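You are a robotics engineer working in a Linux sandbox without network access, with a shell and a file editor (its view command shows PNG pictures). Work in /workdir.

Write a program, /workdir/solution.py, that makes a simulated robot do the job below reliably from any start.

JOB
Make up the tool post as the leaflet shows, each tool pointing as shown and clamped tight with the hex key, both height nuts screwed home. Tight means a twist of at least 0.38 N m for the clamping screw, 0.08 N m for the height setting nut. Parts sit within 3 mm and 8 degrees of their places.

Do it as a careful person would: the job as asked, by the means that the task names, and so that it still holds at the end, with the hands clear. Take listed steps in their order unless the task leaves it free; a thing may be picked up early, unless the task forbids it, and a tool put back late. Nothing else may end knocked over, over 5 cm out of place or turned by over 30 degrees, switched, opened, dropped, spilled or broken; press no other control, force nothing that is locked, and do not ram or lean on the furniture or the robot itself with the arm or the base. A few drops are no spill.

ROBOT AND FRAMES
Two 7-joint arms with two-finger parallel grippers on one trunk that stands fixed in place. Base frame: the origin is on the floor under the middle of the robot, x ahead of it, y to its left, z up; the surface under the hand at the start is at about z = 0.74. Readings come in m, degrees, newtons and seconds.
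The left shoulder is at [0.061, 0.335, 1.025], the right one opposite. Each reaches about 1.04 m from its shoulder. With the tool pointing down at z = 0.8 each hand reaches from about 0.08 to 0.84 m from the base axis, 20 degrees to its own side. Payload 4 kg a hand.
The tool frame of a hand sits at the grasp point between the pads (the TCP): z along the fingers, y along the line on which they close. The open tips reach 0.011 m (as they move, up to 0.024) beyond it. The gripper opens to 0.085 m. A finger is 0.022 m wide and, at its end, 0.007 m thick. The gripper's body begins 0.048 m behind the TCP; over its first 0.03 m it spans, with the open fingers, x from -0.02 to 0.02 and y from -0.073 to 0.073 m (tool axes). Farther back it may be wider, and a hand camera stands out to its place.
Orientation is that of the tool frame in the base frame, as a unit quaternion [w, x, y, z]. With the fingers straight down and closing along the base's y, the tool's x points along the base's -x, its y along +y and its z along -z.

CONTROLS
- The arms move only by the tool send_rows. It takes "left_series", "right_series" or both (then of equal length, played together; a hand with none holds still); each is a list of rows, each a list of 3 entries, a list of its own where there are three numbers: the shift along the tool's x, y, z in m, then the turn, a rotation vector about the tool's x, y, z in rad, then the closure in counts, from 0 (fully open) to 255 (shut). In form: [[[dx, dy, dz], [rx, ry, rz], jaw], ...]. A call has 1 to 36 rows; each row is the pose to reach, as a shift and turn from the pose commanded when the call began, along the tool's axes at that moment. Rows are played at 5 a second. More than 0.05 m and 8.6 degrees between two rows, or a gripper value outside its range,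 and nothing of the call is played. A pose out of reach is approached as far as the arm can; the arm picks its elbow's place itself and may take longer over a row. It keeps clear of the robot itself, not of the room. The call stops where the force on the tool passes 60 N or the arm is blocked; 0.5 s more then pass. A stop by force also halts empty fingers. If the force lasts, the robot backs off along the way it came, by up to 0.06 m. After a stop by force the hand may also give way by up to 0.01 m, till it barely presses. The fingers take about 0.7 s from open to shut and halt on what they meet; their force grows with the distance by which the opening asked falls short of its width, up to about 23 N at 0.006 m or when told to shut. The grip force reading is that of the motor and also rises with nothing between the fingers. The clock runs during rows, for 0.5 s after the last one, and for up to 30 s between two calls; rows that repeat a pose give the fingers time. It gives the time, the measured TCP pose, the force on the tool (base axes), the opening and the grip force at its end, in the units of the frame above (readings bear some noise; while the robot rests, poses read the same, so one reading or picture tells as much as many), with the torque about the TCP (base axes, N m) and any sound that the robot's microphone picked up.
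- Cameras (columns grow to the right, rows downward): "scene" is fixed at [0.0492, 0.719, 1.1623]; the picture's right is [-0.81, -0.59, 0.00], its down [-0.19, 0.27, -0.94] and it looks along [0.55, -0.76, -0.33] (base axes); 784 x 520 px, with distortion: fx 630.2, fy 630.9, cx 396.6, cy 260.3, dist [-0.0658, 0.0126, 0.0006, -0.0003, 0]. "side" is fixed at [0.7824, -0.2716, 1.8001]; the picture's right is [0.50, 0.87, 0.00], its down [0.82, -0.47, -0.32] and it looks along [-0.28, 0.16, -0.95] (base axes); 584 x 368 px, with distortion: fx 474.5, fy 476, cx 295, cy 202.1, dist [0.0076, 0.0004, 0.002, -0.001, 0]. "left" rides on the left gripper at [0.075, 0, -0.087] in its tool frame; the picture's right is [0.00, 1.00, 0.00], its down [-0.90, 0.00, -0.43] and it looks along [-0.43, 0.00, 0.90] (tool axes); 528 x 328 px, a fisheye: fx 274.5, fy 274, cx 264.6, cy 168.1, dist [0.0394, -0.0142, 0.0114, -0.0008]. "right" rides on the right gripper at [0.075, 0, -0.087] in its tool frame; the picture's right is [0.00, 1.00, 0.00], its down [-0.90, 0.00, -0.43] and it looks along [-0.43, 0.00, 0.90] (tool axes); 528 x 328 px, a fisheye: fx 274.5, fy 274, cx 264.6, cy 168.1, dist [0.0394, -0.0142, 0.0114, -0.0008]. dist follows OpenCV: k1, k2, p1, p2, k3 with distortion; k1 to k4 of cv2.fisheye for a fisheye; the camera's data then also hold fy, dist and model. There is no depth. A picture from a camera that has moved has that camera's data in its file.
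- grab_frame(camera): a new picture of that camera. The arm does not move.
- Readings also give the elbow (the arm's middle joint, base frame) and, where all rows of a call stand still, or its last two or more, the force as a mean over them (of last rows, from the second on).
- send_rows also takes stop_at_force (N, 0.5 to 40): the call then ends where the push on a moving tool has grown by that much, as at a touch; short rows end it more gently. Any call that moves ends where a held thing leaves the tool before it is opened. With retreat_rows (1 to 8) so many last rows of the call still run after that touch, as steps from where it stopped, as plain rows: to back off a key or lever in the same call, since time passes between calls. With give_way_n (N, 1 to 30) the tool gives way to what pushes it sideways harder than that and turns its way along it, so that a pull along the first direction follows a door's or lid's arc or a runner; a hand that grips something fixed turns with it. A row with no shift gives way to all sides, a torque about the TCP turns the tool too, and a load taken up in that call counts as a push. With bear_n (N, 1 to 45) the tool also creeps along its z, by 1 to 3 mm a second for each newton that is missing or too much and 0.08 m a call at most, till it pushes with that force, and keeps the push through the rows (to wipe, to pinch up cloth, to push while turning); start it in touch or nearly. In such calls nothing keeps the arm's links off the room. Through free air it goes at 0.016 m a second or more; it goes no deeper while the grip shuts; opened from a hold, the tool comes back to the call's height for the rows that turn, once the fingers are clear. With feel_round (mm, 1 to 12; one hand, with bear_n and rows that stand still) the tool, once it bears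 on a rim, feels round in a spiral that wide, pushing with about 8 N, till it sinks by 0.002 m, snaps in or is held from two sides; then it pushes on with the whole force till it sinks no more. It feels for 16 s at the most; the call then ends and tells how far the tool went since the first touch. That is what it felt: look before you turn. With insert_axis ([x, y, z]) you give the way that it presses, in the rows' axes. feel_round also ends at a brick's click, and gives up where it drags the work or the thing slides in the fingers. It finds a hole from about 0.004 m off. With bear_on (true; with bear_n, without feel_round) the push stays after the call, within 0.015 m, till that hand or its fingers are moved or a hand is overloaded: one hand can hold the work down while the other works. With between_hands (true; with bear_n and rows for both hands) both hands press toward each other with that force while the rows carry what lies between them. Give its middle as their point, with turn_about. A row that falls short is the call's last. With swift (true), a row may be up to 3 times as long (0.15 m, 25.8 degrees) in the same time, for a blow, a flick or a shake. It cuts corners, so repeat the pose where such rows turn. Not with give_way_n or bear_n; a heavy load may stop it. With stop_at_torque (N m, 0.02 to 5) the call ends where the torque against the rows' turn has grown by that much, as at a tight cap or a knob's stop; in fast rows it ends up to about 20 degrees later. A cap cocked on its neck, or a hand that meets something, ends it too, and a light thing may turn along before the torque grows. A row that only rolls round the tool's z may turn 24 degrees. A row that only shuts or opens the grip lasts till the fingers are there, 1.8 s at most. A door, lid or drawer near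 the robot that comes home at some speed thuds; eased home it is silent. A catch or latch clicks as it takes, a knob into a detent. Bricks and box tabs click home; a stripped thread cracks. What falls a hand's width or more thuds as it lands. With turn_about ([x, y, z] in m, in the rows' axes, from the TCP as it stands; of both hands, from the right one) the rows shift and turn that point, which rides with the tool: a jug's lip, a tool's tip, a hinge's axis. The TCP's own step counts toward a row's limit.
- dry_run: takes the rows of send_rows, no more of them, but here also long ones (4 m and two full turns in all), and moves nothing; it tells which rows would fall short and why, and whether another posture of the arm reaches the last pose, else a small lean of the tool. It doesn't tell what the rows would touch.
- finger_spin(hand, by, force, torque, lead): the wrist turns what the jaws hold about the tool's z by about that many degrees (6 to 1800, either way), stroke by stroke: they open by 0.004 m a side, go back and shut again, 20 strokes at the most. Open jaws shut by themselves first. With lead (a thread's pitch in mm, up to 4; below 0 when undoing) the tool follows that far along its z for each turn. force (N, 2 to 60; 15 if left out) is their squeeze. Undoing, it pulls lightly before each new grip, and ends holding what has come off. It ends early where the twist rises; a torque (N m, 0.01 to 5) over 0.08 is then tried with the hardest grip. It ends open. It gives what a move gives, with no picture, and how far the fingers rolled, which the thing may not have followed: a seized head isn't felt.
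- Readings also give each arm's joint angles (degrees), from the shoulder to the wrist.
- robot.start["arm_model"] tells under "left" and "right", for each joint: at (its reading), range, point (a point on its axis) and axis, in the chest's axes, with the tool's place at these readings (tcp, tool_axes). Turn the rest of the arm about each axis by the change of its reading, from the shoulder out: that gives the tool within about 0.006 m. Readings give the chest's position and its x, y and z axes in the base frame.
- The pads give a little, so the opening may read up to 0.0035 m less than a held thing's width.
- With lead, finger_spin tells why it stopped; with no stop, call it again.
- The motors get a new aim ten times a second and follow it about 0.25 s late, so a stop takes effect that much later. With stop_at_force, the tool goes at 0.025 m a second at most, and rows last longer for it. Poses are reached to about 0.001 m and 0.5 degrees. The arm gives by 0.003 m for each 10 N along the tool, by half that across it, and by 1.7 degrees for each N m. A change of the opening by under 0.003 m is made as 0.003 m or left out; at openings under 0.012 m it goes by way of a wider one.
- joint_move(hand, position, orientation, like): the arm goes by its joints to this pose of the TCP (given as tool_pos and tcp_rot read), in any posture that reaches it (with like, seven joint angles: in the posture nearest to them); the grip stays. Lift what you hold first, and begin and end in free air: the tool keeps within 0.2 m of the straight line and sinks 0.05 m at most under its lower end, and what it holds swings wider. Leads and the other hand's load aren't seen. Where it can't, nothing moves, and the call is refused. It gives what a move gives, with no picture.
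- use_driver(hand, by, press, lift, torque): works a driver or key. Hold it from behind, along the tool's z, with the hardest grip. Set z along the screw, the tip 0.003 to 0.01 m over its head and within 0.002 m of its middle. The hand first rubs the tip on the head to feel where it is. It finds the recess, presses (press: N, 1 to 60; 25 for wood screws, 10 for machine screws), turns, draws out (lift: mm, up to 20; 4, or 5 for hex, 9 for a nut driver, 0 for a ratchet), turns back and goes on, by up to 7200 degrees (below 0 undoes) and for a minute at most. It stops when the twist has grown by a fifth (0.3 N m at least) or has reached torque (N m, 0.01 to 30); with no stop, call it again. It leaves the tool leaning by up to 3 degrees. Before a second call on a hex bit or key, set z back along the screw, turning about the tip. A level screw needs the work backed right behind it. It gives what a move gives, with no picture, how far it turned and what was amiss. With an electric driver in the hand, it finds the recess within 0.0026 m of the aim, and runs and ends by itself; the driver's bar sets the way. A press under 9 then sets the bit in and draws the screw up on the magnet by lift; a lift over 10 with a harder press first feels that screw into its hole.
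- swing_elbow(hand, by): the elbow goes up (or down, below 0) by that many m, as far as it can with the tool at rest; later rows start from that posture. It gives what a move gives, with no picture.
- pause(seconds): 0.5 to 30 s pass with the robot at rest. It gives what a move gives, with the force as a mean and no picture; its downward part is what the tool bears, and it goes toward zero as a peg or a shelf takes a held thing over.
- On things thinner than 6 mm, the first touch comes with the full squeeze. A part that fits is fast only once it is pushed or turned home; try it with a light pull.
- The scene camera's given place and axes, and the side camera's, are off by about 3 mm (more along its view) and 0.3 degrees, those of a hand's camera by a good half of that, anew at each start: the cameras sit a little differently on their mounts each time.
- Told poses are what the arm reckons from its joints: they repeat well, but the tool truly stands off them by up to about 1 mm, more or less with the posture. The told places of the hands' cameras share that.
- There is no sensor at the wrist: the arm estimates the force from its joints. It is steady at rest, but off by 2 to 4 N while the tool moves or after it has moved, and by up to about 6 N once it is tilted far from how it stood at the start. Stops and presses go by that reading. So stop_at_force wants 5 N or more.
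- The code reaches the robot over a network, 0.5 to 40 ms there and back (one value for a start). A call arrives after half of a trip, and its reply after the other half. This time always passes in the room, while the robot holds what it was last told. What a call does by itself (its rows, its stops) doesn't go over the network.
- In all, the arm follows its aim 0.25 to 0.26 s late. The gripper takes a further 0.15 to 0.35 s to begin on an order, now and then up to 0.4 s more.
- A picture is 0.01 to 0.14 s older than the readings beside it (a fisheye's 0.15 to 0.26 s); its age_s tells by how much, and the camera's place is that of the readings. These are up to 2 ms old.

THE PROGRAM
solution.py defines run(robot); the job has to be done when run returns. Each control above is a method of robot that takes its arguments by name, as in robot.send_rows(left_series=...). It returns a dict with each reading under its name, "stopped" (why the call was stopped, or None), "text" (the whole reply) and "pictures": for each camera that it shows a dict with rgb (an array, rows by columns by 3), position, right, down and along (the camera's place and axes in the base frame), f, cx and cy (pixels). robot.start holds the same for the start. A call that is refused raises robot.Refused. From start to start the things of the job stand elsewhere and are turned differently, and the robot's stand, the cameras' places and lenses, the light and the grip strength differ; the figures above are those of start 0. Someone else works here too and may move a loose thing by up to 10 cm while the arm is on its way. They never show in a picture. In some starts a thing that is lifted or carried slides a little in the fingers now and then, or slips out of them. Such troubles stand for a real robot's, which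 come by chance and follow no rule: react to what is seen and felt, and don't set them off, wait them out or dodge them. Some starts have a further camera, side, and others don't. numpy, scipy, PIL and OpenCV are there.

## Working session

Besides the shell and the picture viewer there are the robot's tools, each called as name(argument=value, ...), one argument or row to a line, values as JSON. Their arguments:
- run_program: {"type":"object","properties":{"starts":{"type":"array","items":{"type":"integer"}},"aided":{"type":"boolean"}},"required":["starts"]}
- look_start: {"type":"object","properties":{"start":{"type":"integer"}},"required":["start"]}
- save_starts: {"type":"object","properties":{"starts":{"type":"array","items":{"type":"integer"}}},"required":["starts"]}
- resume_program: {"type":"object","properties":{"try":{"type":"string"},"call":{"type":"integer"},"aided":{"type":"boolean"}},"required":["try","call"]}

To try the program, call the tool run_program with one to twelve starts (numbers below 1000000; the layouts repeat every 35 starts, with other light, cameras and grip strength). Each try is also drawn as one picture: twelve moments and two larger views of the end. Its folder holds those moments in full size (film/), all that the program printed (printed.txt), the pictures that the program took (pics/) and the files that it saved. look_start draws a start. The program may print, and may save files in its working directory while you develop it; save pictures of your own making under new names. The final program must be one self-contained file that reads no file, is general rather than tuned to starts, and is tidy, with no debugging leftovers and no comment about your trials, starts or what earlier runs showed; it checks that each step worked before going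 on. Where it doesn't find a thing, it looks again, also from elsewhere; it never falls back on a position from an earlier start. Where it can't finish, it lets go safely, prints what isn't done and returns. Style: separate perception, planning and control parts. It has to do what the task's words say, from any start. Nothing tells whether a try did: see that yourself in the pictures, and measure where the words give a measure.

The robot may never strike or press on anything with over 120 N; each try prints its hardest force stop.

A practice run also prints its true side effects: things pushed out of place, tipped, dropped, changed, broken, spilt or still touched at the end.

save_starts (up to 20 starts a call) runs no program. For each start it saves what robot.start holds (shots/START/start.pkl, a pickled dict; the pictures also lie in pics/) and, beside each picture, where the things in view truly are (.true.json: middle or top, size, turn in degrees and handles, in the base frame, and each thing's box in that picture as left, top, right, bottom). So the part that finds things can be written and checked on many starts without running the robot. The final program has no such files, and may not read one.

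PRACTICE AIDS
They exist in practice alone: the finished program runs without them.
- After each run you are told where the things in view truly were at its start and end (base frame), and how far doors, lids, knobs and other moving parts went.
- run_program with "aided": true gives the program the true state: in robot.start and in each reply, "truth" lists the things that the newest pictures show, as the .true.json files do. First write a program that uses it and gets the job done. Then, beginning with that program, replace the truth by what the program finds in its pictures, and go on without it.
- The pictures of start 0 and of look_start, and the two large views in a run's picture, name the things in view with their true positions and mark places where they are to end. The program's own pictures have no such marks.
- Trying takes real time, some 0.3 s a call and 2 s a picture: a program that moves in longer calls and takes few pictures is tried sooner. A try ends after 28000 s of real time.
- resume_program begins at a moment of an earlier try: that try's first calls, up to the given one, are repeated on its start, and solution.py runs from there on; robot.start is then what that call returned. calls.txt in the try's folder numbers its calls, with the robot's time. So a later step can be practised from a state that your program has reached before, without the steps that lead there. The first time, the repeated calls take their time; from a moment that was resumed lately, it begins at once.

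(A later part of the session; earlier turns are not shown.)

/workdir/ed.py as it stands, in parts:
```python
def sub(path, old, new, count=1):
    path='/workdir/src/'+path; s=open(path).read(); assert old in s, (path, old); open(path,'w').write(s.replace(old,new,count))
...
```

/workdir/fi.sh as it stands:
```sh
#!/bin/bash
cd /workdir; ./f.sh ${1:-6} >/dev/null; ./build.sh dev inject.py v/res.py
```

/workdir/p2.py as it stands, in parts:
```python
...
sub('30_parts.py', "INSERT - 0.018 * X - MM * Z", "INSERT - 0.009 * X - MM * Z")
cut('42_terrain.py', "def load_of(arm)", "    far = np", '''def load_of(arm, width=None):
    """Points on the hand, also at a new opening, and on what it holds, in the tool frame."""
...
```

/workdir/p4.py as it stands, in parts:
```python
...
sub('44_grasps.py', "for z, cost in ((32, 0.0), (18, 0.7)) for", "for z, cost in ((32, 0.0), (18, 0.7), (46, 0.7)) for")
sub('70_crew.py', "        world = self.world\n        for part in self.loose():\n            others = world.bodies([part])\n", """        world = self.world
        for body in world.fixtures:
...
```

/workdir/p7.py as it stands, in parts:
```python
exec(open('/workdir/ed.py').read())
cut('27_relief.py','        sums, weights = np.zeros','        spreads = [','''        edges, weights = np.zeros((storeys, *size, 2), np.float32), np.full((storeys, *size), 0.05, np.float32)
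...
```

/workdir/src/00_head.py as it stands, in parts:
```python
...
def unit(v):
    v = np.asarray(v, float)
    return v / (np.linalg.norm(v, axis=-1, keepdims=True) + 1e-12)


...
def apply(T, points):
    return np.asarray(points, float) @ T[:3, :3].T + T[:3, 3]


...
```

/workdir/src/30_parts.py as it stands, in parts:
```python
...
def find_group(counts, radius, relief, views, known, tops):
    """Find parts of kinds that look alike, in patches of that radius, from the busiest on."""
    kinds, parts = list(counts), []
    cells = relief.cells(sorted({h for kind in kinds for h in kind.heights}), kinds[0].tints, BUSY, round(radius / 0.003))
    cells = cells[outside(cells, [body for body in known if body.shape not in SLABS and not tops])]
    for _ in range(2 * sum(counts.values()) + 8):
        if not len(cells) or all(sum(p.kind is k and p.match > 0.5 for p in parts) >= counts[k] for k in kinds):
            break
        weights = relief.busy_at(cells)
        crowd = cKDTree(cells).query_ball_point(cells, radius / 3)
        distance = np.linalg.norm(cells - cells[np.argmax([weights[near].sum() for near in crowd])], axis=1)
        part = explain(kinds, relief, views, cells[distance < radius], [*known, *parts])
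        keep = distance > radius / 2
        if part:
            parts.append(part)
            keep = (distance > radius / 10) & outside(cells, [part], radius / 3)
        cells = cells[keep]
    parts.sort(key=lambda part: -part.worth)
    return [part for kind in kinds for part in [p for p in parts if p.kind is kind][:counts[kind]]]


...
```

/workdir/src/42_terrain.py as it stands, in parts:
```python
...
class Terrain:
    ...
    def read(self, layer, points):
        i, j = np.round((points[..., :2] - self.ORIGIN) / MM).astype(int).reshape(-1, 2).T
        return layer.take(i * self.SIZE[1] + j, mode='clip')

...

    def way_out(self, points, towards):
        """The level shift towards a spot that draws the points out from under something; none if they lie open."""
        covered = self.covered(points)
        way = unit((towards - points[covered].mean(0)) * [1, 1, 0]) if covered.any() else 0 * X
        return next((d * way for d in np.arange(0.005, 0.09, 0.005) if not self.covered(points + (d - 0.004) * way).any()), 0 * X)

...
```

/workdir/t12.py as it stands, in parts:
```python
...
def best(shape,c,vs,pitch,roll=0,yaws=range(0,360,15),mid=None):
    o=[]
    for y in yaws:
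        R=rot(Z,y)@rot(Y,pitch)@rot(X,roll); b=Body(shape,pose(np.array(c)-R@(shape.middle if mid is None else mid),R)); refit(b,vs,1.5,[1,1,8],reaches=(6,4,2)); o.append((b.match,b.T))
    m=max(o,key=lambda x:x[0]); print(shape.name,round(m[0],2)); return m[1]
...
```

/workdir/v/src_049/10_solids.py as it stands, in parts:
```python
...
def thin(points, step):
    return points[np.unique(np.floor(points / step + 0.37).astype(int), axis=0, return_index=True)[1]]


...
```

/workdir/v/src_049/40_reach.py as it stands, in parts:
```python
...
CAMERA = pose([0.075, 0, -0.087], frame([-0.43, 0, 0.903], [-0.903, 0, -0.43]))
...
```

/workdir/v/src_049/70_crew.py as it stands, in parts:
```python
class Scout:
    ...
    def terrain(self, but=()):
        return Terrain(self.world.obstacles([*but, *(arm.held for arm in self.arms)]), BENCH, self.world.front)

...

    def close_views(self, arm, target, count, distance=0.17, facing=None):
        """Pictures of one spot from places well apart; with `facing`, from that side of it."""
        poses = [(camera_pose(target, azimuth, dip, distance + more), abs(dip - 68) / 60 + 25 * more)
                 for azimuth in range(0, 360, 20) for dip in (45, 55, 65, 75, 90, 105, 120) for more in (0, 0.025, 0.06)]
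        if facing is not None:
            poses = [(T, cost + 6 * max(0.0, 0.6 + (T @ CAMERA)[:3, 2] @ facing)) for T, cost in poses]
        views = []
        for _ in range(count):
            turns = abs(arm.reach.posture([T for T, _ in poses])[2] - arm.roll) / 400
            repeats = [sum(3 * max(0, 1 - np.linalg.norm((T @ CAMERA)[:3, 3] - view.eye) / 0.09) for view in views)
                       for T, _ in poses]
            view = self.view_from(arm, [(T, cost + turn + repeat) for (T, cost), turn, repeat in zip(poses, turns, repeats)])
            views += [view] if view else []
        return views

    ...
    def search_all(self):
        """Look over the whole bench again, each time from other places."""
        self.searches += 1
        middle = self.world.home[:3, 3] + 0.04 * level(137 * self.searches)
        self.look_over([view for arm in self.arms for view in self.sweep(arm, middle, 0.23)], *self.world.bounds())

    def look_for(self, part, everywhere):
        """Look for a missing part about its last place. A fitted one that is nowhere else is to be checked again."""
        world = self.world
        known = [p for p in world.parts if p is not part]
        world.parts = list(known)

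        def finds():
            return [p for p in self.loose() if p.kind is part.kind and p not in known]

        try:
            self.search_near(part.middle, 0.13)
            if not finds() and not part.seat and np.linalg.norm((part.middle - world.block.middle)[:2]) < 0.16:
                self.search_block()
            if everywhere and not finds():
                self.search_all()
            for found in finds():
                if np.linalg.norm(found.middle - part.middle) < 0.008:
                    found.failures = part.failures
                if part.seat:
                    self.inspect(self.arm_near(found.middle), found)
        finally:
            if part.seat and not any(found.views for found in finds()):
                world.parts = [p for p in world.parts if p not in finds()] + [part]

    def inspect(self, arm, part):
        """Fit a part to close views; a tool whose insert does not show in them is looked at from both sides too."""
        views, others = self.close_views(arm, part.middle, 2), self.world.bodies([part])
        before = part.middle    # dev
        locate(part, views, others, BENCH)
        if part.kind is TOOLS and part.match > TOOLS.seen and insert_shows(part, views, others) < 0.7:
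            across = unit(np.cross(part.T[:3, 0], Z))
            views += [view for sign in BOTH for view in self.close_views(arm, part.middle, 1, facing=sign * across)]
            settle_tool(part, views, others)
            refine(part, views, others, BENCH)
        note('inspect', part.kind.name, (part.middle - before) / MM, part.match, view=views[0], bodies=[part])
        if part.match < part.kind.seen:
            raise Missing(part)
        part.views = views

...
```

View /workdir/v/a.png

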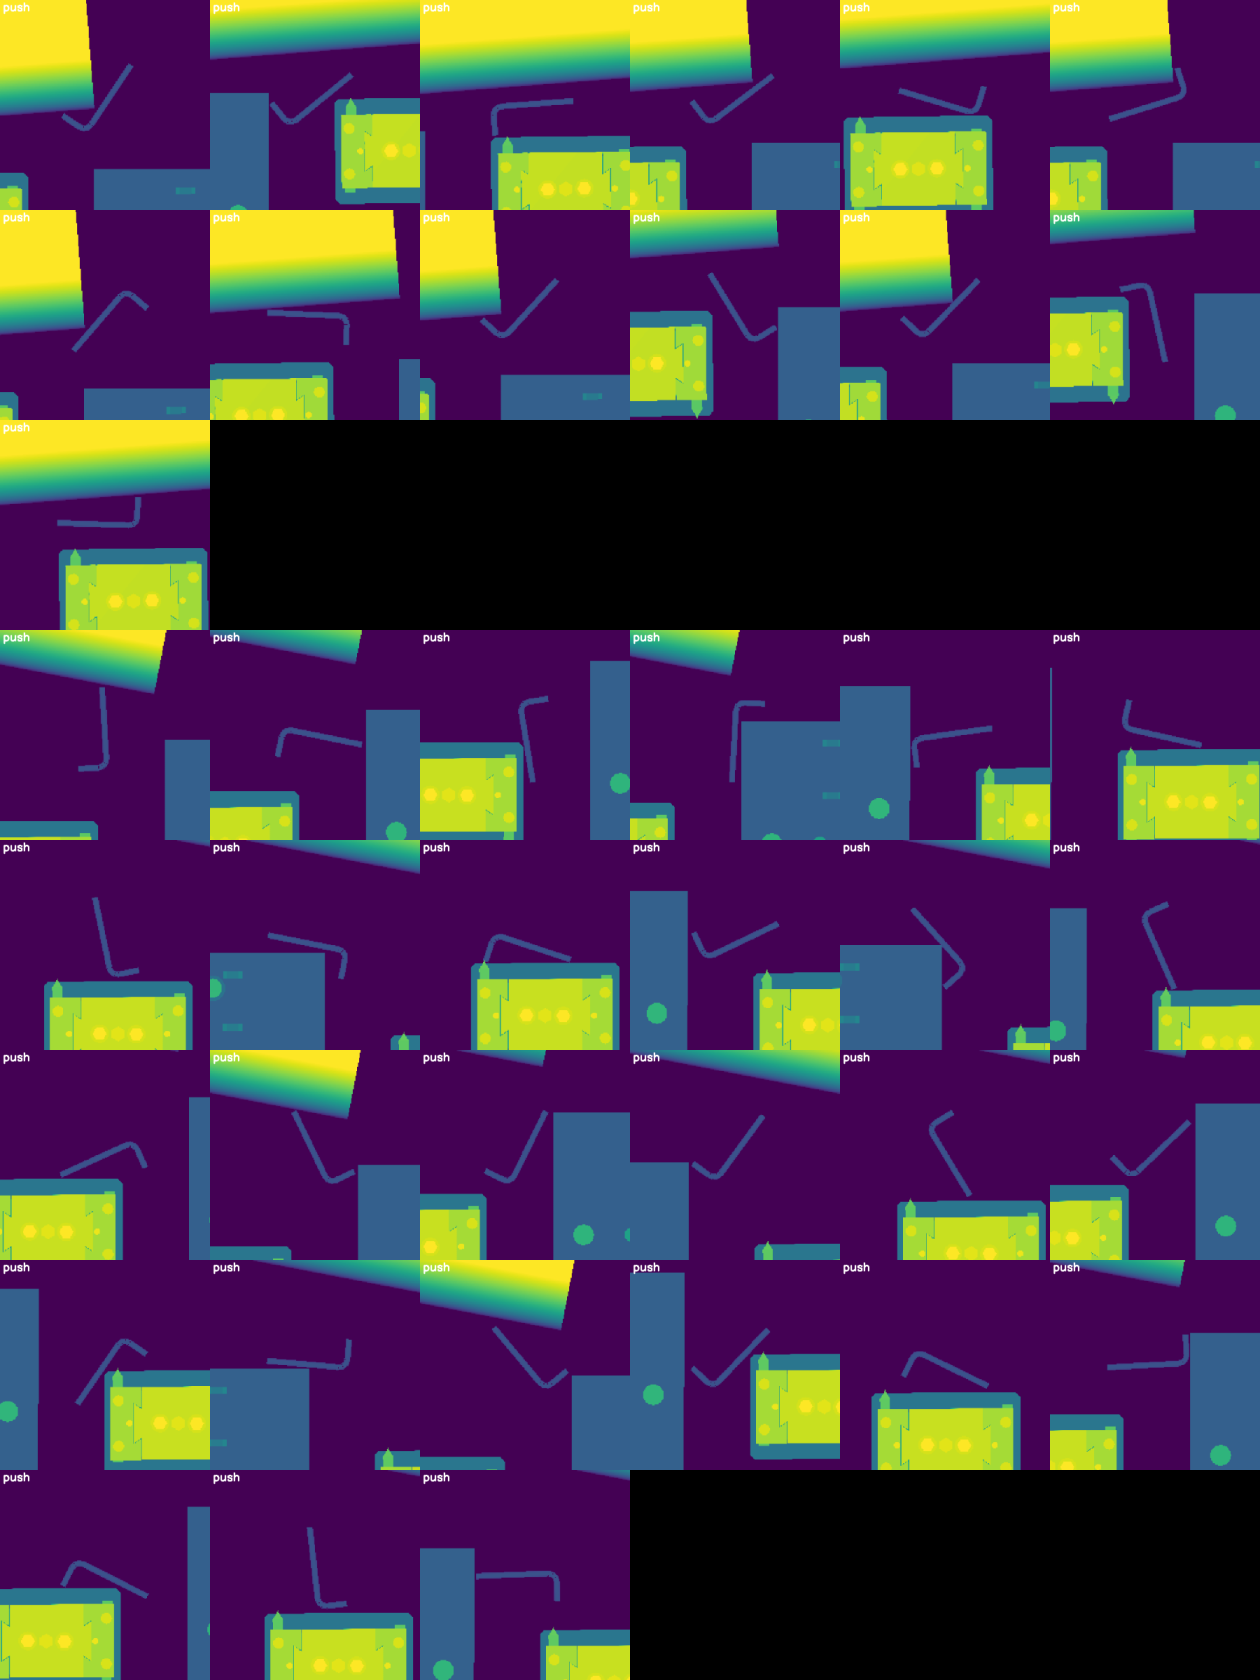

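```bash
cd /workdir && cat > v/e.py <<'EOF'
exec(open('/workdir/ed.py').read())
sub('42_terrain.py', "    def way_out(", '''    def screened(self, points, eyes):
        """For each eye, the share of the points that something hides from it."""
        rays = points[:, None] + unit(eyes[:, None] - points)[:, :, None] * np.arange(0.006, 0.13, 0.006)[:, None]
        return (rays[..., 2] < self.read(self.top, rays).reshape(rays.shape[:3])).any(2).mean(1)

    def way_out(''')
sub('70_crew.py', '''    def close_views(self, arm, target, count, distance=0.17, facing=None):
        """Pictures of one spot from places well apart; with `facing`, from that side of it."""
''', '''    def close_views(self, arm, target, count, distance=0.17, facing=None, part=None):
        """Pictures of one spot from places well apart; with `facing`, from that side; with a part, where it shows best."""
''')
sub('70_crew.py', """        views = []
        for _ in range(count):
            turns =""", """        if part:
            hidden = self.terrain([part]).screened(apply(part.T, thin(part.shape.skin, 0.008)),
                                                   np.array([(T @ CAMERA)[:3, 3] for T, _ in poses]))
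            poses = [(T, cost + 5 * share) for (T, cost), share in zip(poses, hidden)]
        views = []
        for _ in range(count):
            turns =""")
sub('70_crew.py', "self.close_views(arm, part.middle, 2), self.world", "self.close_views(arm, part.middle, 2, part=part), self.world")
sub('70_crew.py', """            if everywhere and not finds():
                self.search_all()
""", """            if everywhere and all(found.match < 0.55 for found in finds()):
                doubtful = finds()
                world.parts = [p for p in world.parts if p not in doubtful]
                self.search_all()
                world.parts += doubtful * (not finds())
""")
EOF
python3 v/e.py && ./fi.sh 8 && cat src/80_fitting.py src/86_shove.py | head -460
```

```text
3320 solution.py


# ======================================================================================================
# The job
# ======================================================================================================

class Seat:
    """The place of a part in the block's frame, as the leaflet shows it; a turn by `period` degrees leaves it the same."""

    def __init__(self, kind, side, position, yaw=0, period=360):
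        self.kind, self.side = kind, side
        self.poses = [pose(np.array(position) * MM, rot(Z, yaw + more)) for more in range(0, 360, period)]
        self.T = self.poses[0]
        row = '' if kind is not SCREWS else 'far ' if position[0] > 0 else 'near '
        self.name = f'the {row}{"left" if side > 0 else "right"} {kind.name}'


# Of two screws, that one comes first whose turning drags the tool against the back of its slot.
SEATS = [*[Seat(PLUNGERS, side, (0, side * 41, 46), -90 * side) for side in BOTH],
         *[Seat(SPINDLES, side, (0, side * 21, 48), 30, 60) for side in BOTH],
         *[Seat(HOLDERS, side, (0, side * 60, 30.3), 90 * side) for side in BOTH],
         *[Seat(TOOLS, side, (side * 8, side * 67.3, 39), 90 - 90 * side) for side in BOTH],
         *[Seat(SCREWS, side, (x, side * 68.5, 52), 0, 30) for side in BOTH for x in (-26 * side, 26 * side)],
         *[Seat(NUTS, side, (0, side * 56, 76.5), 0, 30) for side in BOTH]]
SPINDLE_SEATS, SCREW_SEATS = ([seat for seat in SEATS if seat.kind is kind] for kind in (SPINDLES, SCREWS))

HOLDER_TOP = 30.3 + HOLDER_HEIGHT
SCREW_SINK, NUT_SINK, THREAD = 0.0075, 0.0073, 1.25    # how far each runs down its thread; the pitch in millimetres


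class Fitter(Porter):
    """Putting each kind of part in its seat."""

    def place(self, seat):
        return self.world.block.T @ seat.T

    def fetch(self, seat, via, leads=None, height=0.0):
        """Get hold of a part for a seat; gives the arm, and the pose in the block's frame that the part is to take."""
        part = self.spare(seat.kind, self.place(seat)[:3, 3] + seat.side * 0.2 * Y)
        block = self.world.block.T
        places = [shifted(block @ T, height * Z) for T in seat.poses]
        step = self.bring(part, Goal(places, leads or fitting_leads(seat.kind), block[:3, :3] @ via))
        return step.arm, shifted(inverse(block) @ step.T, -height * Z)

    def line_up(self, arm, T):
        """Bring the held part to a pose in the block's frame, and take a last look at both."""
        self.go(arm, arm.carrying(self.world.block.T @ T))
        view = arm.look()
        self.sight(view)
        self.gauge(arm, view)

    def insert(self, arm, T, out, mouth, depth, spiral, play=0.0015):
        """Slide the held part towards the pose T, against the direction `out` (both in the block's frame).

        It meets its hole at the distance `mouth` from there, and has to get to the distance `depth`.
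        """
        self.line_up(arm, shifted(T, (mouth + 0.009) * out))
        place, out = self.world.block.T @ T, self.world.block.T[:3, :3] @ out
        start = arm.carrying(shifted(place, (mouth + 0.003) * out))
        arm.glide(start, step=0.005, rest=2)

        def short():
            return (arm.held.T - place)[:3, 3] @ out - depth

        arm.move(-short() * out, step=0.003, stop_at_force=7)
        note('insert', (inverse(self.world.block.T) @ arm.held.T)[:3, 3] / MM, short() / MM)
        for _ in range(2):
            if short() > play:
                arm.play([arm.T] * 10, bear_n=8, feel_round=spiral, insert_axis=(-out @ arm.T[:3, :3]).tolist())
                note('felt', (inverse(self.world.block.T) @ arm.held.T)[:3, 3] / MM, short() / MM)
            if short() > play:
                arm.push(shifted(arm.T, -short() * out), 10)
        if short() > play:
            arm.move((mouth + 0.009 - depth - short()) * out, step=0.004)
            raise Trouble(f'the {arm.held.kind.name} did not go in')

    def let_go(self, arm, seat, T, slack=SLACK):
        part = arm.held
        arm.release(slack)
        part.seat, part.T = seat, self.world.block.T @ T
        return part

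    def examine(self, arm, part, shift_mm, facing=None, shape=None, spot=None):
        """Look at a fitted part, or at that `shape` of it; gives the view, and its shift from the seat in the block's frame."""
        views = self.close_views(arm, part.middle if spot is None else apply(part.T, spot), 1, 0.16, facing)
        if not views:
            raise Trouble(f'the {part.kind.name} cannot be looked at')
        self.sight(views[0])
        body = Body(shape or part.shape, part.T)
        refit(body, views, shift_mm, 1, self.world.bodies([part]), (6, 4, 2.5, 1.5), slack=0.1)
        part.T, part.match = body.T, body.match
        error = (inverse(self.world.block.T) @ part.T - part.seat.T)[:3, 3]
        note('examine', error / MM, part.match, view=views[0], bodies=[body, *self.world.bodies([part])])
        return views[0], error

    def fitted(self, seat):
        return next((part for part in self.world.parts if part.seat is seat), None)

    def presume_seated(self, part):
        """A part that has left the fingers at its seat may have dropped into it."""
        seat = next((seat for seat in SEATS if seat.kind is part.kind and not self.fitted(seat)), None)
        if seat and not part.seat and np.linalg.norm((part.T - self.place(seat))[:2, 3]) < 0.015:
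            part.seat, part.T = seat, self.place(seat)

    def fit_plunger(self, seat):
        out = seat.side * Y
        if not self.fitted(seat):
            arm, T = self.fetch(seat, 0.017 * out)
            self.insert(arm, T, out, 0.02, 0.012, 3, play=0.002)
            arm.push(shifted(arm.T, -0.005 * self.world.block.T[:3, :3] @ out), 6, step=0.002)
            note('deeper', (inverse(self.world.block.T) @ arm.held.T)[:3, 3] / MM, arm.force)
            self.let_go(arm, seat, T)
            arm.move(self.world.block.T[:3, :3] @ out * 0.022)
        self.press_flush(self.fitted(seat))

    def press_flush(self, plunger):
        """Push a plunger home with the side of the shut fingers, and see that it fills its hole."""
        block, side = self.world.block.T, plunger.seat.side
        out, face = side * block[:3, 1], apply(block, np.array([0, side * 50.9, 48]) * MM)
        arm = self.arm_near(face)
        goal = self.upright(arm, face + 0.032 * out, 0, [heading(out), heading(-out)])
        self.go(arm, goal, 0.0)
        proud = arm.push(shifted(goal, -0.023 * out), 8) - 0.002
        note('flush', proud / MM, arm.force)
        arm.glide(goal, step=0.01)
        plunger.T = self.place(plunger.seat)
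        view, _ = self.examine(arm, plunger, 0.3, out)
        warmth = view.sample(view.tint, view.project(apply(plunger.T, PLUNGER_FACE))[None])[0, :, 1].mean()
        note('warmth', warmth)
        if warmth < 0.25:
            raise Missing(plunger)
        if proud > 0.0015:
            raise Trouble('the plunger stands proud')

    def fit_spindle(self, seat):
        arm = self.arm_near(self.place(seat)[:3, 3])
        if not self.fitted(seat):
            arm, T = self.fetch(seat, 0.035 * Z)
            self.insert(arm, T, Z, 0.0276, arm.grasp.lead[2, 3], 3, play=0.002)
            self.let_go(arm, seat, T)
            arm.move(0.03 * Z)
        spindle = self.fitted(seat)
        view, _ = self.examine(arm, spindle, 1, Z)
        if spindle.match < 0.3:
            raise Missing(spindle)
        if self.fitted(SEATS[-1]) and FORCE: self.square_up(spindle)    # dev
        if abs(find_turn(view, self.place(seat))) > 3.5:
            self.square_up(spindle)

    def square_up(self, spindle):
        """Feel for the flats of a spindle's head, and turn them as the leaflet shows."""
        place = self.place(spindle.seat)
        arm = self.arm_near(place[:3, 3])
        square = self.upright(arm, apply(place, 0.037 * Z), 0.021, [heading(place[:3, 0]) + a for a in range(0, 360, 60)], [spindle])
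        self.go(arm, shifted(square, 0.02 * Z), 0.021)
        arm.push(square, 10)
        for turn in (0, 16, -16, 30, 8, -8, 23, -23):
            arm.glide(turned(square, rot(Z, turn), square[:3, 3]))
            arm.set_jaw(SHUT)
            on_flats = 0.012 < arm.width < 0.0146
            note('square', turn, arm.width / MM)
            if on_flats:
                arm.glide(square, turn=4, rest=2)
            arm.set_jaw(jaw_for(0.021))
            if on_flats:
                break
        arm.move(0.02 * Z)
        if not on_flats:
            raise Trouble('the spindle could not be turned square')

    def fit_holder(self, seat):
        if not self.fitted(seat):
            arm, T = self.fetch(seat, 0.047 * Z)
            self.insert(arm, T, Z, 0.0457, 0.006, 3, play=0.003)
            self.let_go(arm, seat, T, 0.01)
            arm.move(0.02 * Z)
        stud = apply(self.place(seat), np.array([STUD_X, 0, 55]) * MM)
        height = self.feel_height(self.arm_near(stud), stud, 12)
        if height < -0.003:
            raise Missing(self.fitted(seat))
        if height > 0.002:
            raise Trouble('the holder has not slid home')

    def fit_tool(self, seat):
        if not self.fitted(seat):
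            self.slot_tool(seat)
        tool = self.fitted(seat)
        arm = self.arm_near(self.place(seat)[:3, 3])
        beyond = -0.5 * MM
        for play in (0.0022, 0.0025, 0.0028):
            self.nudge_tool(arm, tool, beyond)
            view, error = self.examine(arm, tool, (2.5, 1.5, 0.3), Z, TOOL_ENDS, INSERT[0])
            note('insert shows', insert_shows(tool, [view], ()))
            if tool.match < 0.3 or insert_shows(tool, [view], ()) < 0:
                raise Missing(tool)
            if np.linalg.norm(error) < play:
                return
            beyond += np.clip(-error[0] - 1.5 * MM, 0, 2 * MM)
        raise Trouble('the tool does not lie in its place')

    def bed_tool(self, arm, T):
        """Press the held tool on its holder's top, which lays it level in the fingers and tells how high it hangs."""
        along = arm.grasp.point[0] * X
        bed = pose(np.array([-30, np.sign(T[1, 3]) * 71, HOLDER_TOP]) * MM, T[:3, :3]) @ pose(-along)
        self.go(arm, self.world.block.T @ shifted(bed, 0.035 * Z) @ arm.grasp.T)
        view = arm.look()
        self.sight(view)
        self.gauge(arm, view)
        bed = self.world.block.T @ bed
        slid = apply(arm.grasp.T @ arm.grip, arm.grasp.point)[0] - along[0]
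        arm.glide(shifted(bed @ arm.grasp.T, 0.012 * Z), step=0.008)
        left = arm.push(shifted(bed @ arm.grasp.T, -0.004 * Z), 8, step=0.003)
        note('bed', left / MM - 4, slid / MM, arm.force)
        rise = arm.T[2, 3] - (bed @ arm.grasp.T)[2, 3]
        arm.grip = arm.first_grip = inverse(arm.grasp.T) @ pose([slid, 0, -rise])
        arm.move(0.004 * Z, step=0.002)
        if not 0.002 < left < 0.009:
            arm.move(0.03 * Z)
            self.lay_aside(arm.held)
            raise Trouble('the tool has slid in the fingers')
        return slid

    def slot_tool(self, seat):
        """Swing a tool sideways into its slot, held towards the end that faces the robot; that end goes in first."""
        end = -seat.side
        leads = {grasp: lead for grasp, lead in fitting_leads(TOOLS).items() if grasp.point[0] * end > 0}
        arm, T = self.fetch(seat, np.array([32, seat.side * 8, 63]) * MM, leads)
        slid = self.bed_tool(arm, T)
        lead = shifted(arm.grasp.lead, slid * X)
        pivot = (0.042 * end - 0.008 - lead[0, 3]) * X

        def aside(out, yaw, rise=0.0):
            swung = shifted(lead @ turned(np.eye(4), rot(Z, -end * yaw), pivot), np.array([0, out, rise]) * MM)
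            return arm.carrying(self.world.block.T @ T @ swung)

        width, clear = arm.width, aside(21, 8, 32)
        arm.glide(clear, step=0.008, turn=3)
        for rise in (0, 0.9, -0.9):
            arm.glide(aside(19, 8, rise), step=0.008, rest=2)
            left = arm.push(aside(9, 8, rise), 9)
            if left < 0.002:
                left = arm.push(aside(-0.3, -0.7, rise), 9)
            note('slot', rise, left / MM, (inverse(self.world.block.T) @ arm.held.T)[:3, 3] / MM, arm.width / MM, arm.force)
            if arm.distance(aside(-0.3, -0.7, rise)) < 0.002 and arm.width < width + 0.0006:
                self.let_go(arm, seat, T @ pose(lead[0, 3] * X))
                arm.move(0.035 * Z)
                return
            arm.glide(aside(19, 8, rise), step=0.005)
        arm.glide(clear, step=0.008)
        raise Trouble('the tool did not go into its slot')

    def nudge_tool(self, arm, tool, beyond):
        """Push a tool along its slot, away from the robot, to its place or a little beyond.

        Its square end is pushed with the shut fingers, steering it against the back of the slot; its point is caught in
        a gap between them.
        """
        block, seat = self.world.block.T, tool.seat
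        end, y, gap, steer = (-45.8, 67.8, 0.0, -3) if seat.side > 0 else (-56.8, -67.5, 0.005, 0)
        behind, way = max(0.0, (seat.T - inverse(block) @ tool.T)[0, 3]), block[:3, :3] @ level(steer)
        edge = block @ pose(np.array([end, y, 44]) * MM + beyond * X, rot(Z, steer) @ rot(Y, -10) @ DOWN)
        edge = edge @ pose(np.array([11, 0, -tip_reach(0)]) * MM)
        goal, back = min([edge, edge @ pose(rotation=rot(Z, 180))], key=arm.reach.strain), -(behind + 0.011) * way
        self.go(arm, shifted(goal, back + 0.02 * Z), gap)
        if arm.push(shifted(goal, back), 10, step=0.01) < 0.003:
            arm.push(goal, 10)
            tool.T = shifted(self.place(seat), (arm.T - goal)[:3, 3] @ block[:3, 0] * block[:3, 0])
        note('nudged', (arm.T - goal)[:3, 3] / MM, arm.force, arm.width / MM)
        arm.play([shifted(arm.T, -0.008 * way + z * Z) for z in (0, 0.01, 0.025)])

    def fit_screw(self, seat):
        height = None
        if not self.fitted(seat):
            arm, T = self.fetch(seat, 0.017 * Z, height=SCREW_SINK + MM)
            self.insert(arm, T, Z, 0.0157, SCREW_SINK - MM, 2.5, play=0.003)
            self.let_go(arm, seat, T)
            height = SCREW_SINK
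        self.run_down(self.fitted(seat), height, 0.0045, lead=1.0)

    def fit_nut(self, seat):
        height = None
        if not self.fitted(seat):
            arm, T = self.fetch(seat, 0.013 * Z, height=NUT_SINK)
            self.start_nut(arm, T)
            self.let_go(arm, seat, T)
            height = NUT_SINK - MM
        self.run_down(self.fitted(seat), height, 0.007, lead=THREAD, torque=0.17)

    def start_nut(self, arm, T):
        """Set the held nut on its stud and turn it until the thread holds against a light pull."""
        self.line_up(arm, shifted(T, 0.02 * Z))
        place = self.world.block.T @ T
        for _ in range(3):
            goal = arm.carrying(shifted(place, (NUT_SINK + 0.005) * Z))
            arm.glide(goal, step=0.005)
            arm.play([turned(goal, rot(Z, turn), place[:3, 3]) for turn in np.linspace(0, arm.roll + 150, 36)[1:]])
            arm.move(-0.007 * Z, step=0.002, stop_at_force=6)
            start = arm.T
            arm.play([shifted(turned(start, rot(Z, -8 * k), place[:3, 3]), 1.3 * MM * max(0.0, 1 - k / 18) * level(50 * k))
                      for k in range(1, 37)], bear_n=5)
            seated, before = arm.T, arm.force
            arm.move(0.004 * Z, step=0.001, stop_at_force=7)
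            rise = arm.T[2, 3] - seated[2, 3]
            note('nut', (inverse(self.world.block.T) @ seated @ arm.grip)[:3, 3] / MM, rise / MM, before, arm.force)
            if rise < 0.003:
                return
            arm.move(0.012 * Z)
            self.gauge(arm)
        raise Trouble('the nut did not catch its thread')

    def stand_up(self, arm, width):
        """A loose screw leans in its hole; two grips a quarter turn apart set it upright."""
        arm.set_jaw(SHUT)
        arm.set_jaw(jaw_for(width))
        arm.glide(turned(arm.T, rot(arm.T[:3, 2], -math.copysign(90, arm.roll)), arm.T[:3, 3]), rest=1)

    def run_down(self, part, height, depth, **options):
        """Spin a screw or a nut down with the finger tips, `depth` below its top, until it bears.

        `height` is how far it has to go, if that is known.
        """
        length = part.shape.corners[:, 2].max()
        for _ in range(4):
            top, stopped = apply(self.place(part.seat), length * Z), None
            arm = self.arm_near(top)
            if height is not None:
                loose = part.kind is SCREWS and height > 0.006
                width = GRASPS[part.kind][0].width + SLACK * (1 + loose)
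                grip = self.upright(arm, top + (height - depth) * Z, width, but=[part])
                there = [a for a in self.arms if angle(a.T[:3, 2], -Z) < 5 and a.distance(grip) < 0.004]
                if there:
                    arm = there[0]
                else:
                    self.go(arm, shifted(grip, 0.02 * Z), width)
                    self.sight(arm.look())
                    top, before = apply(self.place(part.seat), length * Z), top
                    arm.push(shifted(grip, top - before), 8)
                if loose:
                    self.stand_up(arm, width)
                stopped = next(filter(None, (arm.twirl(1500, **options) for _ in range(4))), None)
                arm.move(0.02 * Z)
            height = self.feel_height(arm, top)
            if height < -0.003:
                raise Missing(part)
            if stopped and (height < 0.0015 if 'nothing' not in stopped else height < 0.0008 and part.kind is SCREWS):
                return
        raise Trouble(f'the {part.kind.name} did not run down its thread')


GIVE = 0.012    # by how much the arm lags behind while it slides the block


class Mover(Tightener):
    """Drawing the block within reach of an upright hand, and putting it back."""

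    rest_home = None

    def shove(self, body, face, distance, width, tilt, depth=0.0):
        """Slide a body along the x axis of `face` with two fingers, which bear on it at that pose `depth` above their tips."""
        way = np.sign(distance)
        bearing = pose(np.array([-11 * way, 0, tip_reach(width / MM)]) * MM - depth * Z)
        touch = face @ pose(rotation=rot(Y, -tilt) @ DOWN) @ inverse(bearing)
        back, terrain = -way * 0.008 * face[:3, 0], self.terrain([body])
        choices = [(arm, shifted(touch @ pose(rotation=rot(Z, turn)), back)) for arm in self.arms for turn in (0, 180)]
        arm, start = min(choices, key=lambda choice: min(terrain.crowding(choice[1], width), 20) + sum(
            choice[0].reach.strain(shifted(choice[1], shift)) for shift in (0.03 * Z, distance * face[:3, 0])))
        self.go(arm, shifted(start, 0.03 * Z), width)
        if arm.push(start, 10, step=0.01) > 0.003:
            arm.move(0.03 * Z)
            raise Trouble(f'something is in the way of the hand by the {body.shape.name}')
        arm.glide(shifted(start, distance * face[:3, 0] - back), step=0.004, rest=5)
        note('shoved', arm.force, (arm.T - start)[:3, 3] / MM, distance / MM)
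        moved = (arm.T - start)[:3, 3] @ face[:3, 0] - way * 0.008
        arm.move(2 * back + 0.004 * Z, step=0.005)
        arm.move(0.04 * Z)
        return arm, shifted(body.T, moved * face[:3, 0])

    def shove_block(self, distance):
        world = self.world
        face = world.block.T @ pose(np.array([41.9, 0, BLOCK_TOP] if distance < 0 else [-41.9, 0, 52]) * MM)
        arm, T = self.shove(world.block, face, distance + math.copysign(GIVE, distance), 0.05, 22, 0.022 * (distance < 0))
        world.move_block(T)
        self.find_block_again(T[:3, 3])

    def shove_rest(self, distance):
        """Slide the key's rest, with the key on it, square to its long sides."""
        world, rest = self.world, self.world.rest
        across = rest.T @ pose(rotation=rot(Z, 90 * np.sign(rest.T[0, 1])))
        arm, T = self.shove(rest, across @ pose([-0.035 * np.sign(distance), 0, 0.003]), distance, 0.05, 0)
        for part in self.loose():
            if overlap(part, rest) > -0.003:
                part.T = T @ inverse(rest.T) @ part.T
        if world.key_home is not None:
            world.key_home = T @ inverse(rest.T) @ world.key_home
        rest.T = T
        refit(rest, self.close_views(arm, rest.middle, 2, 0.22), (4, 4, 0.1), (0, 0, 3), world.bodies([rest]), (9, 6, 3, 1.5))
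        note('rest', (rest.T - T)[:3, 3] / MM, rest.match)

    def shortfall(self):
        """By how much the block stands too far off."""
        for pull in np.arange(0, 0.2, 0.003):
            shift = -pull * self.world.block.T[:3, 0]
            if all(any(self.can_drive(arm, seat, shift) for arm in self.arms) for seat in SCREW_SEATS):
                return pull
        raise Trouble('the block is out of reach')

    def draw_in(self):
        world = self.world
        for _ in range(4):
            if not self.shortfall():
                return
            pull = max(self.shortfall() + 0.008, 0.012)
            zone = [Body(BLOCK, world.block.T @ pose(-d * X)) for d in np.arange(pull + 0.015, -0.03, -0.02)]
            push = self.rest_shift(zone[0])
            if push:
                zone += [Body(REST, shifted(world.rest.T, d * X)) for d in (-push - 0.01, 0.03)]
            for part in self.loose():
                if part.kind is not KEYS and not outside(apply(part.T, part.shape.skin), zone, 0.01).all():
                    self.lay_aside(part, zone)
            if push:
                self.rest_home = world.rest.T if self.rest_home is None else self.rest_home
                self.shove_rest(-push)
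            self.shove_block(-pull)
        raise Trouble('the block did not come within reach')

    def rest_shift(self, block):
        """How far the key's rest has to give way to the block."""
        rest = self.world.rest
        if rest is None:
            return 0.0
        corners = apply(inverse(block.T) @ rest.T, REST.skin)
        reach = corners[abs(corners[:, 1]) < 0.09, 0].max(initial=-1) + 0.06
        room = apply(rest.T, REST.corners)[:, 0].min() - self.world.front + 0.015
        return min(reach + 0.005, room) if reach > 0.008 else 0.0

    def push_back(self):
        world = self.world
        for _ in range(3):
            distance = (inverse(world.block.T) @ world.home)[0, 3]
            if distance < 0.02:
                break
            self.shove_block(distance)
        if self.rest_home is not None and np.linalg.norm((self.rest_home - world.rest.T)[:3, 3]) > 0.02:
            self.shove_rest(np.linalg.norm((self.rest_home - world.rest.T)[:3, 3]))
```

run_program(
  starts=[12,16,23,24,25,26,27,28],
  aided=true,
)

```text
start 12: the program ran to its end; ended at 4027 s after 1618 calls; force stops 0; side effects: none; picture: runs/050_start12/film.png
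truly, at the start (base frame, m): locking plunger middle [0.526, -0.358, 0.748], turned 89.0 degrees; cam spindle middle [0.654, -0.287, 0.771], turned -29.0 degrees; spare tool holder middle [0.647, -0.163, 0.777], turned 20.0 degrees; spare turning tool middle [0.605, -0.325, 0.746], turned -90.0 degrees; locking plunger middle [0.442, 0.313, 0.748], turned 94.0 degrees; cam spindle middle [0.58, 0.225, 0.773], turned -90.0 degrees; spare tool holder middle [0.433, 0.226, 0.768], turned -17.0 degrees; spare turning tool middle [0.546, 0.148, 0.751], turned 10.0 degrees; clamping screw middle [0.58, -0.22, 0.765], turned -90.0 degrees; clamping screw middle [0.585, -0.283, 0.754], turned 123.0 degrees; height setting nut middle [0.868, -0.228, 0.755], turned 180.0 degrees; clamping screw middle [0.58, 0.28, 0.765], turned -90.0 degrees; clamping screw middle [0.614, 0.3, 0.754], turned -30.0 degrees; height setting nut middle [0.697, 0.335, 0.764], turned -154.0 degrees; first holder board middle [0.605, -0.215, 0.759], turned -90.0 degrees; large hex key middle [0.475, 0.009, 0.759], turned -85.0 degrees
truly, at the end (base frame, m): locking plunger middle [0.652, -0.011, 0.793], turned 88.0 degrees; cam spindle middle [0.652, 0.009, 0.81], turned -32.0 degrees; spare tool holder middle [0.65, -0.03, 0.798], turned -92.0 degrees; spare turning tool middle [0.641, -0.037, 0.786], turned -91.0 degrees; cam spindle middle [0.653, 0.05, 0.81], turned 151.0 degrees; spare tool holder middle [0.654, 0.09, 0.798], turned 87.0 degrees; spare turning tool middle [0.663, 0.097, 0.786], turned 87.0 degrees; clamping screw middle [0.676, -0.039, 0.806], turned -92.0 degrees; clamping screw middle [0.624, -0.038, 0.806], turned -168.0 degrees; height setting nut middle [0.651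, -0.026, 0.832], turned -69.0 degrees; clamping screw middle [0.68, 0.097, 0.806], turned 74.0 degrees; clamping screw middle [0.628, 0.1, 0.806], turned 58.0 degrees; height setting nut middle [0.654, 0.086, 0.832], turned -86.0 degrees; yellow duster middle [0.568, -0.695, 0.759], its own corners [[0.672, -0.774, 0.756], [0.605, -0.677, 0.743], [0.565, -0.538, 0.741], [0.485, -0.783, 0.741]], 35% lying open; second holder board middle [0.605, 0.275, 0.759], turned -90.0 degrees
112 fit the left plunger: a plunger is not where it should be
228 INJECTED drop of spindle [0.653, 0.051, 0.846]
228 fit the left spindle: a spindle is not where it should be
250 fit the left spindle: a spindle is not where it should be
324 fit the left spindle: a spindle is not where it should be
398 fit the left spindle: a spindle is not where it should be
502 fit the left spindle: the spindle could not be turned square
506 fit the left spindle: a spindle is not where it should be
959 INJECTED drop of key [0.487, -0.004, 0.89]
959 tighten the near left screw: a key is not where it should be
1004 tighten the near left screw: a key is not where it should be
1006 tighten the near left screw: the hand met something on its way
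1605 The tool post is made up.
1618 VERDICT fine wall 3650

start 16: the simulator could not run this start; take another

start 23: the program ran to its end; ended at 4778 s after 1535 calls; force stops 0; side effects: none; picture: runs/050_start23/film.png
truly, at the start (base frame, m): locking plunger middle [0.587, -0.056, 0.748], turned -77.0 degrees; cam spindle middle [0.651, -0.365, 0.762], turned 93.0 degrees; spare tool holder middle [0.526, -0.123, 0.774], turned -168.0 degrees; spare turning tool middle [0.572, -0.33, 0.751], turned -54.0 degrees; locking plunger middle [0.659, 0.152, 0.748], turned -87.0 degrees; cam spindle middle [0.63, 0.225, 0.773], turned -90.0 degrees; spare tool holder middle [0.511, 0.312, 0.773], turned 100.0 degrees; spare turning tool middle [0.783, 0.321, 0.752], turned 20.0 degrees; clamping screw middle [0.683, -0.256, 0.754], turned 143.0 degrees; clamping screw middle [0.643, -0.32, 0.745], turned -53.0 degrees; height setting nut middle [0.709, -0.094, 0.755], turned -9.0 degrees; clamping screw middle [0.649, 0.267, 0.754], turned 144.0 degrees; clamping screw middle [0.611, 0.297, 0.754], turned 97.0 degrees; height setting nut middle [0.608, 0.154, 0.752], turned -77.0 degrees; second holder board middle [0.655, 0.275, 0.759], turned -90.0 degrees; large hex key middle [0.548, 0.048, 0.759], turned -57.0 degrees
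truly, at the end (base frame, m): locking plunger middle [0.705, -0.008, 0.793], turned -89.0 degrees; cam spindle middle [0.705, 0.011, 0.81], turned -89.0 degrees; spare tool holder middle [0.705, -0.027, 0.798], turned -89.0 degrees; spare turning tool middle [0.696, -0.034, 0.786], turned -89.0 degrees; locking plunger middle [0.703, 0.072, 0.793], turned -89.0 degrees; cam spindle middle [0.704, 0.053, 0.81], turned 91.0 degrees; spare tool holder middle [0.703, 0.092, 0.798], turned 91.0 degrees; spare turning tool middle [0.711, 0.1, 0.786], turned 91.0 degrees; clamping screw middle [0.731, -0.035, 0.806], turned -104.0 degrees; clamping screw middle [0.679, -0.036, 0.806], turned 19.0 degrees; height setting nut middle [0.705, -0.024, 0.832], turned 72.0 degrees; clamping screw middle [0.677, 0.1, 0.806], turned 76.0 degrees; clamping screw middle [0.729, 0.101, 0.806], turned 52.0 degrees; height setting nut middle [0.703, 0.088, 0.832], turned -161.0 degrees; yellow duster middle [0.618, -0.695, 0.759], its own corners [[0.722, -0.774, 0.756], [0.655, -0.677, 0.743], [0.615, -0.538, 0.741], [0.535, -0.783, 0.741]], 35% lying open
191 INJECTED drop of plunger [0.667, 0.383, 0.826]
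191 fit the right plunger: a plunger is not where it should be
425 fit the left tool: a tool is not where it should be
551 fit the near left screw: the fingers did not get hold of the screw
609 fit the far left screw: a screw is not where it should be
1028 INJECTED drop of key [0.596, 0.007, 0.947]
1028 tighten the far right screw: a key is not where it should be
1134 tighten the far right screw: a key is not where it should be
1522 The tool post is made up.
1535 VERDICT fine wall 4368

start 24: the program ran to its end; ended at 3103 s after 1122 calls; force stops 0; side effects: none; picture: runs/050_start24/film.png
truly, at the start (base frame, m): locking plunger middle [0.527, -0.095, 0.748], turned 54.0 degrees; cam spindle middle [0.551, 0.006, 0.762], turned -51.0 degrees; spare tool holder middle [0.437, -0.146, 0.768], turned -22.0 degrees; spare turning tool middle [0.701, -0.17, 0.755], turned 4.0 degrees; locking plunger middle [0.425, 0.285, 0.748], turned -101.0 degrees; cam spindle middle [0.58, 0.225, 0.773], turned -90.0 degrees; spare tool holder middle [0.719, 0.227, 0.777], turned 12.0 degrees; spare turning tool middle [0.543, 0.385, 0.746], turned -88.0 degrees; clamping screw middle [0.58, -0.22, 0.765], turned -90.0 degrees; clamping screw middle [0.615, -0.315, 0.745], turned -83.0 degrees; height setting nut middle [0.712, -0.336, 0.752], turned -78.0 degrees; clamping screw middle [0.629, 0.24, 0.754], turned -16.0 degrees; clamping screw middle [0.614, 0.344, 0.754], turned -154.0 degrees; height setting nut middle [0.537, 0.08, 0.755], turned 0.0 degrees; second holder board middle [0.605, 0.275, 0.759], turned -90.0 degrees; large hex key middle [0.454, 0.049, 0.759], turned -78.0 degrees
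truly, at the end (base frame, m): locking plunger middle [0.654, -0.011, 0.793], turned -90.0 degrees; cam spindle middle [0.654, 0.009, 0.81], turned 150.0 degrees; spare tool holder middle [0.654, -0.03, 0.798], turned -91.0 degrees; spare turning tool middle [0.646, -0.037, 0.786], turned -91.0 degrees; locking plunger middle [0.655, 0.071, 0.793], turned 90.0 degrees; cam spindle middle [0.654, 0.051, 0.81], turned -151.0 degrees; spare tool holder middle [0.655, 0.09, 0.798], turned 89.0 degrees; spare turning tool middle [0.663, 0.097, 0.786], turned 89.0 degrees; clamping screw middle [0.68, -0.039, 0.806], turned 14.0 degrees; clamping screw middle [0.628, -0.038, 0.806], turned 140.0 degrees; height setting nut middle [0.654, -0.026, 0.832], turned -48.0 degrees; clamping screw middle [0.681, 0.098, 0.806], turned 76.0 degrees; clamping screw middle [0.629, 0.099, 0.806], turned -102.0 degrees; height setting nut middle [0.655, 0.086, 0.832], turned 149.0 degrees; yellow duster middle [0.568, -0.695, 0.759], its own corners [[0.672, -0.774, 0.756], [0.605, -0.677, 0.743], [0.565, -0.538, 0.741], [0.485, -0.783, 0.741]], 35% lying open; second holder board middle [0.605, 0.275, 0.759], turned -90.0 degrees
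393 INJECTED drop of screw [0.615, 0.305, 0.827]
393 fit the near left screw: a screw is not where it should be
763 INJECTED drop of key [0.578, 0.015, 0.939]
763 tighten the far right screw: a key is not where it should be
1109 The tool post is made up.
1122 VERDICT fine wall 2942

start 25: the simulator could not run this start; take another

start 26: the simulator could not run this start; take another

start 27: the simulator could not run this start; take another

start 28: the simulator could not run this start; take another
```

```bash
cd /workdir && ls -d runs/050* && for r in 16 25 26 27 28; do ls runs/050_start$r 2>/dev/null | wc -l; tail -3 runs/050_start$r/log.txt 2>/dev/null | cut -c1-200; done; df -h /workdir | tail -1; du -sh runs; cat pr.sh
```

```text
runs/050_start12
runs/050_start16
runs/050_start23
runs/050_start24
runs/050_start25
runs/050_start26
runs/050_start27
runs/050_start28
27
== 0 find the things 0 t 0.0 wall 0 cpu 1
28
== 0 find the things 0 t 0.0 wall 0 cpu 1
28
== 0 find the things 0 t 0.0 wall 0 cpu 1
28
== 0 find the things 0 t 0.0 wall 0 cpu 1
27
== 0 find the things 0 t 0.0 wall 0 cpu 1
/dev/vda        252G  9.3G   72G  12% /
7.7G	runs
#!/bin/bash
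# usage: pr.sh run [from to]  -> condensed printout
awk -v a=${2:-0} -v b=${3:-99999} '{n=($1=="#"||$1=="==")?$2:$1; if(n ~ /^[0-9]+$/) c=n} c>=a && c<=b' runs/$1/log.txt | uniq | sed -e 's/  */ /g' -e 's/np.float64//g' -e 's/array//g' | cut -c1-${W:-200}
```

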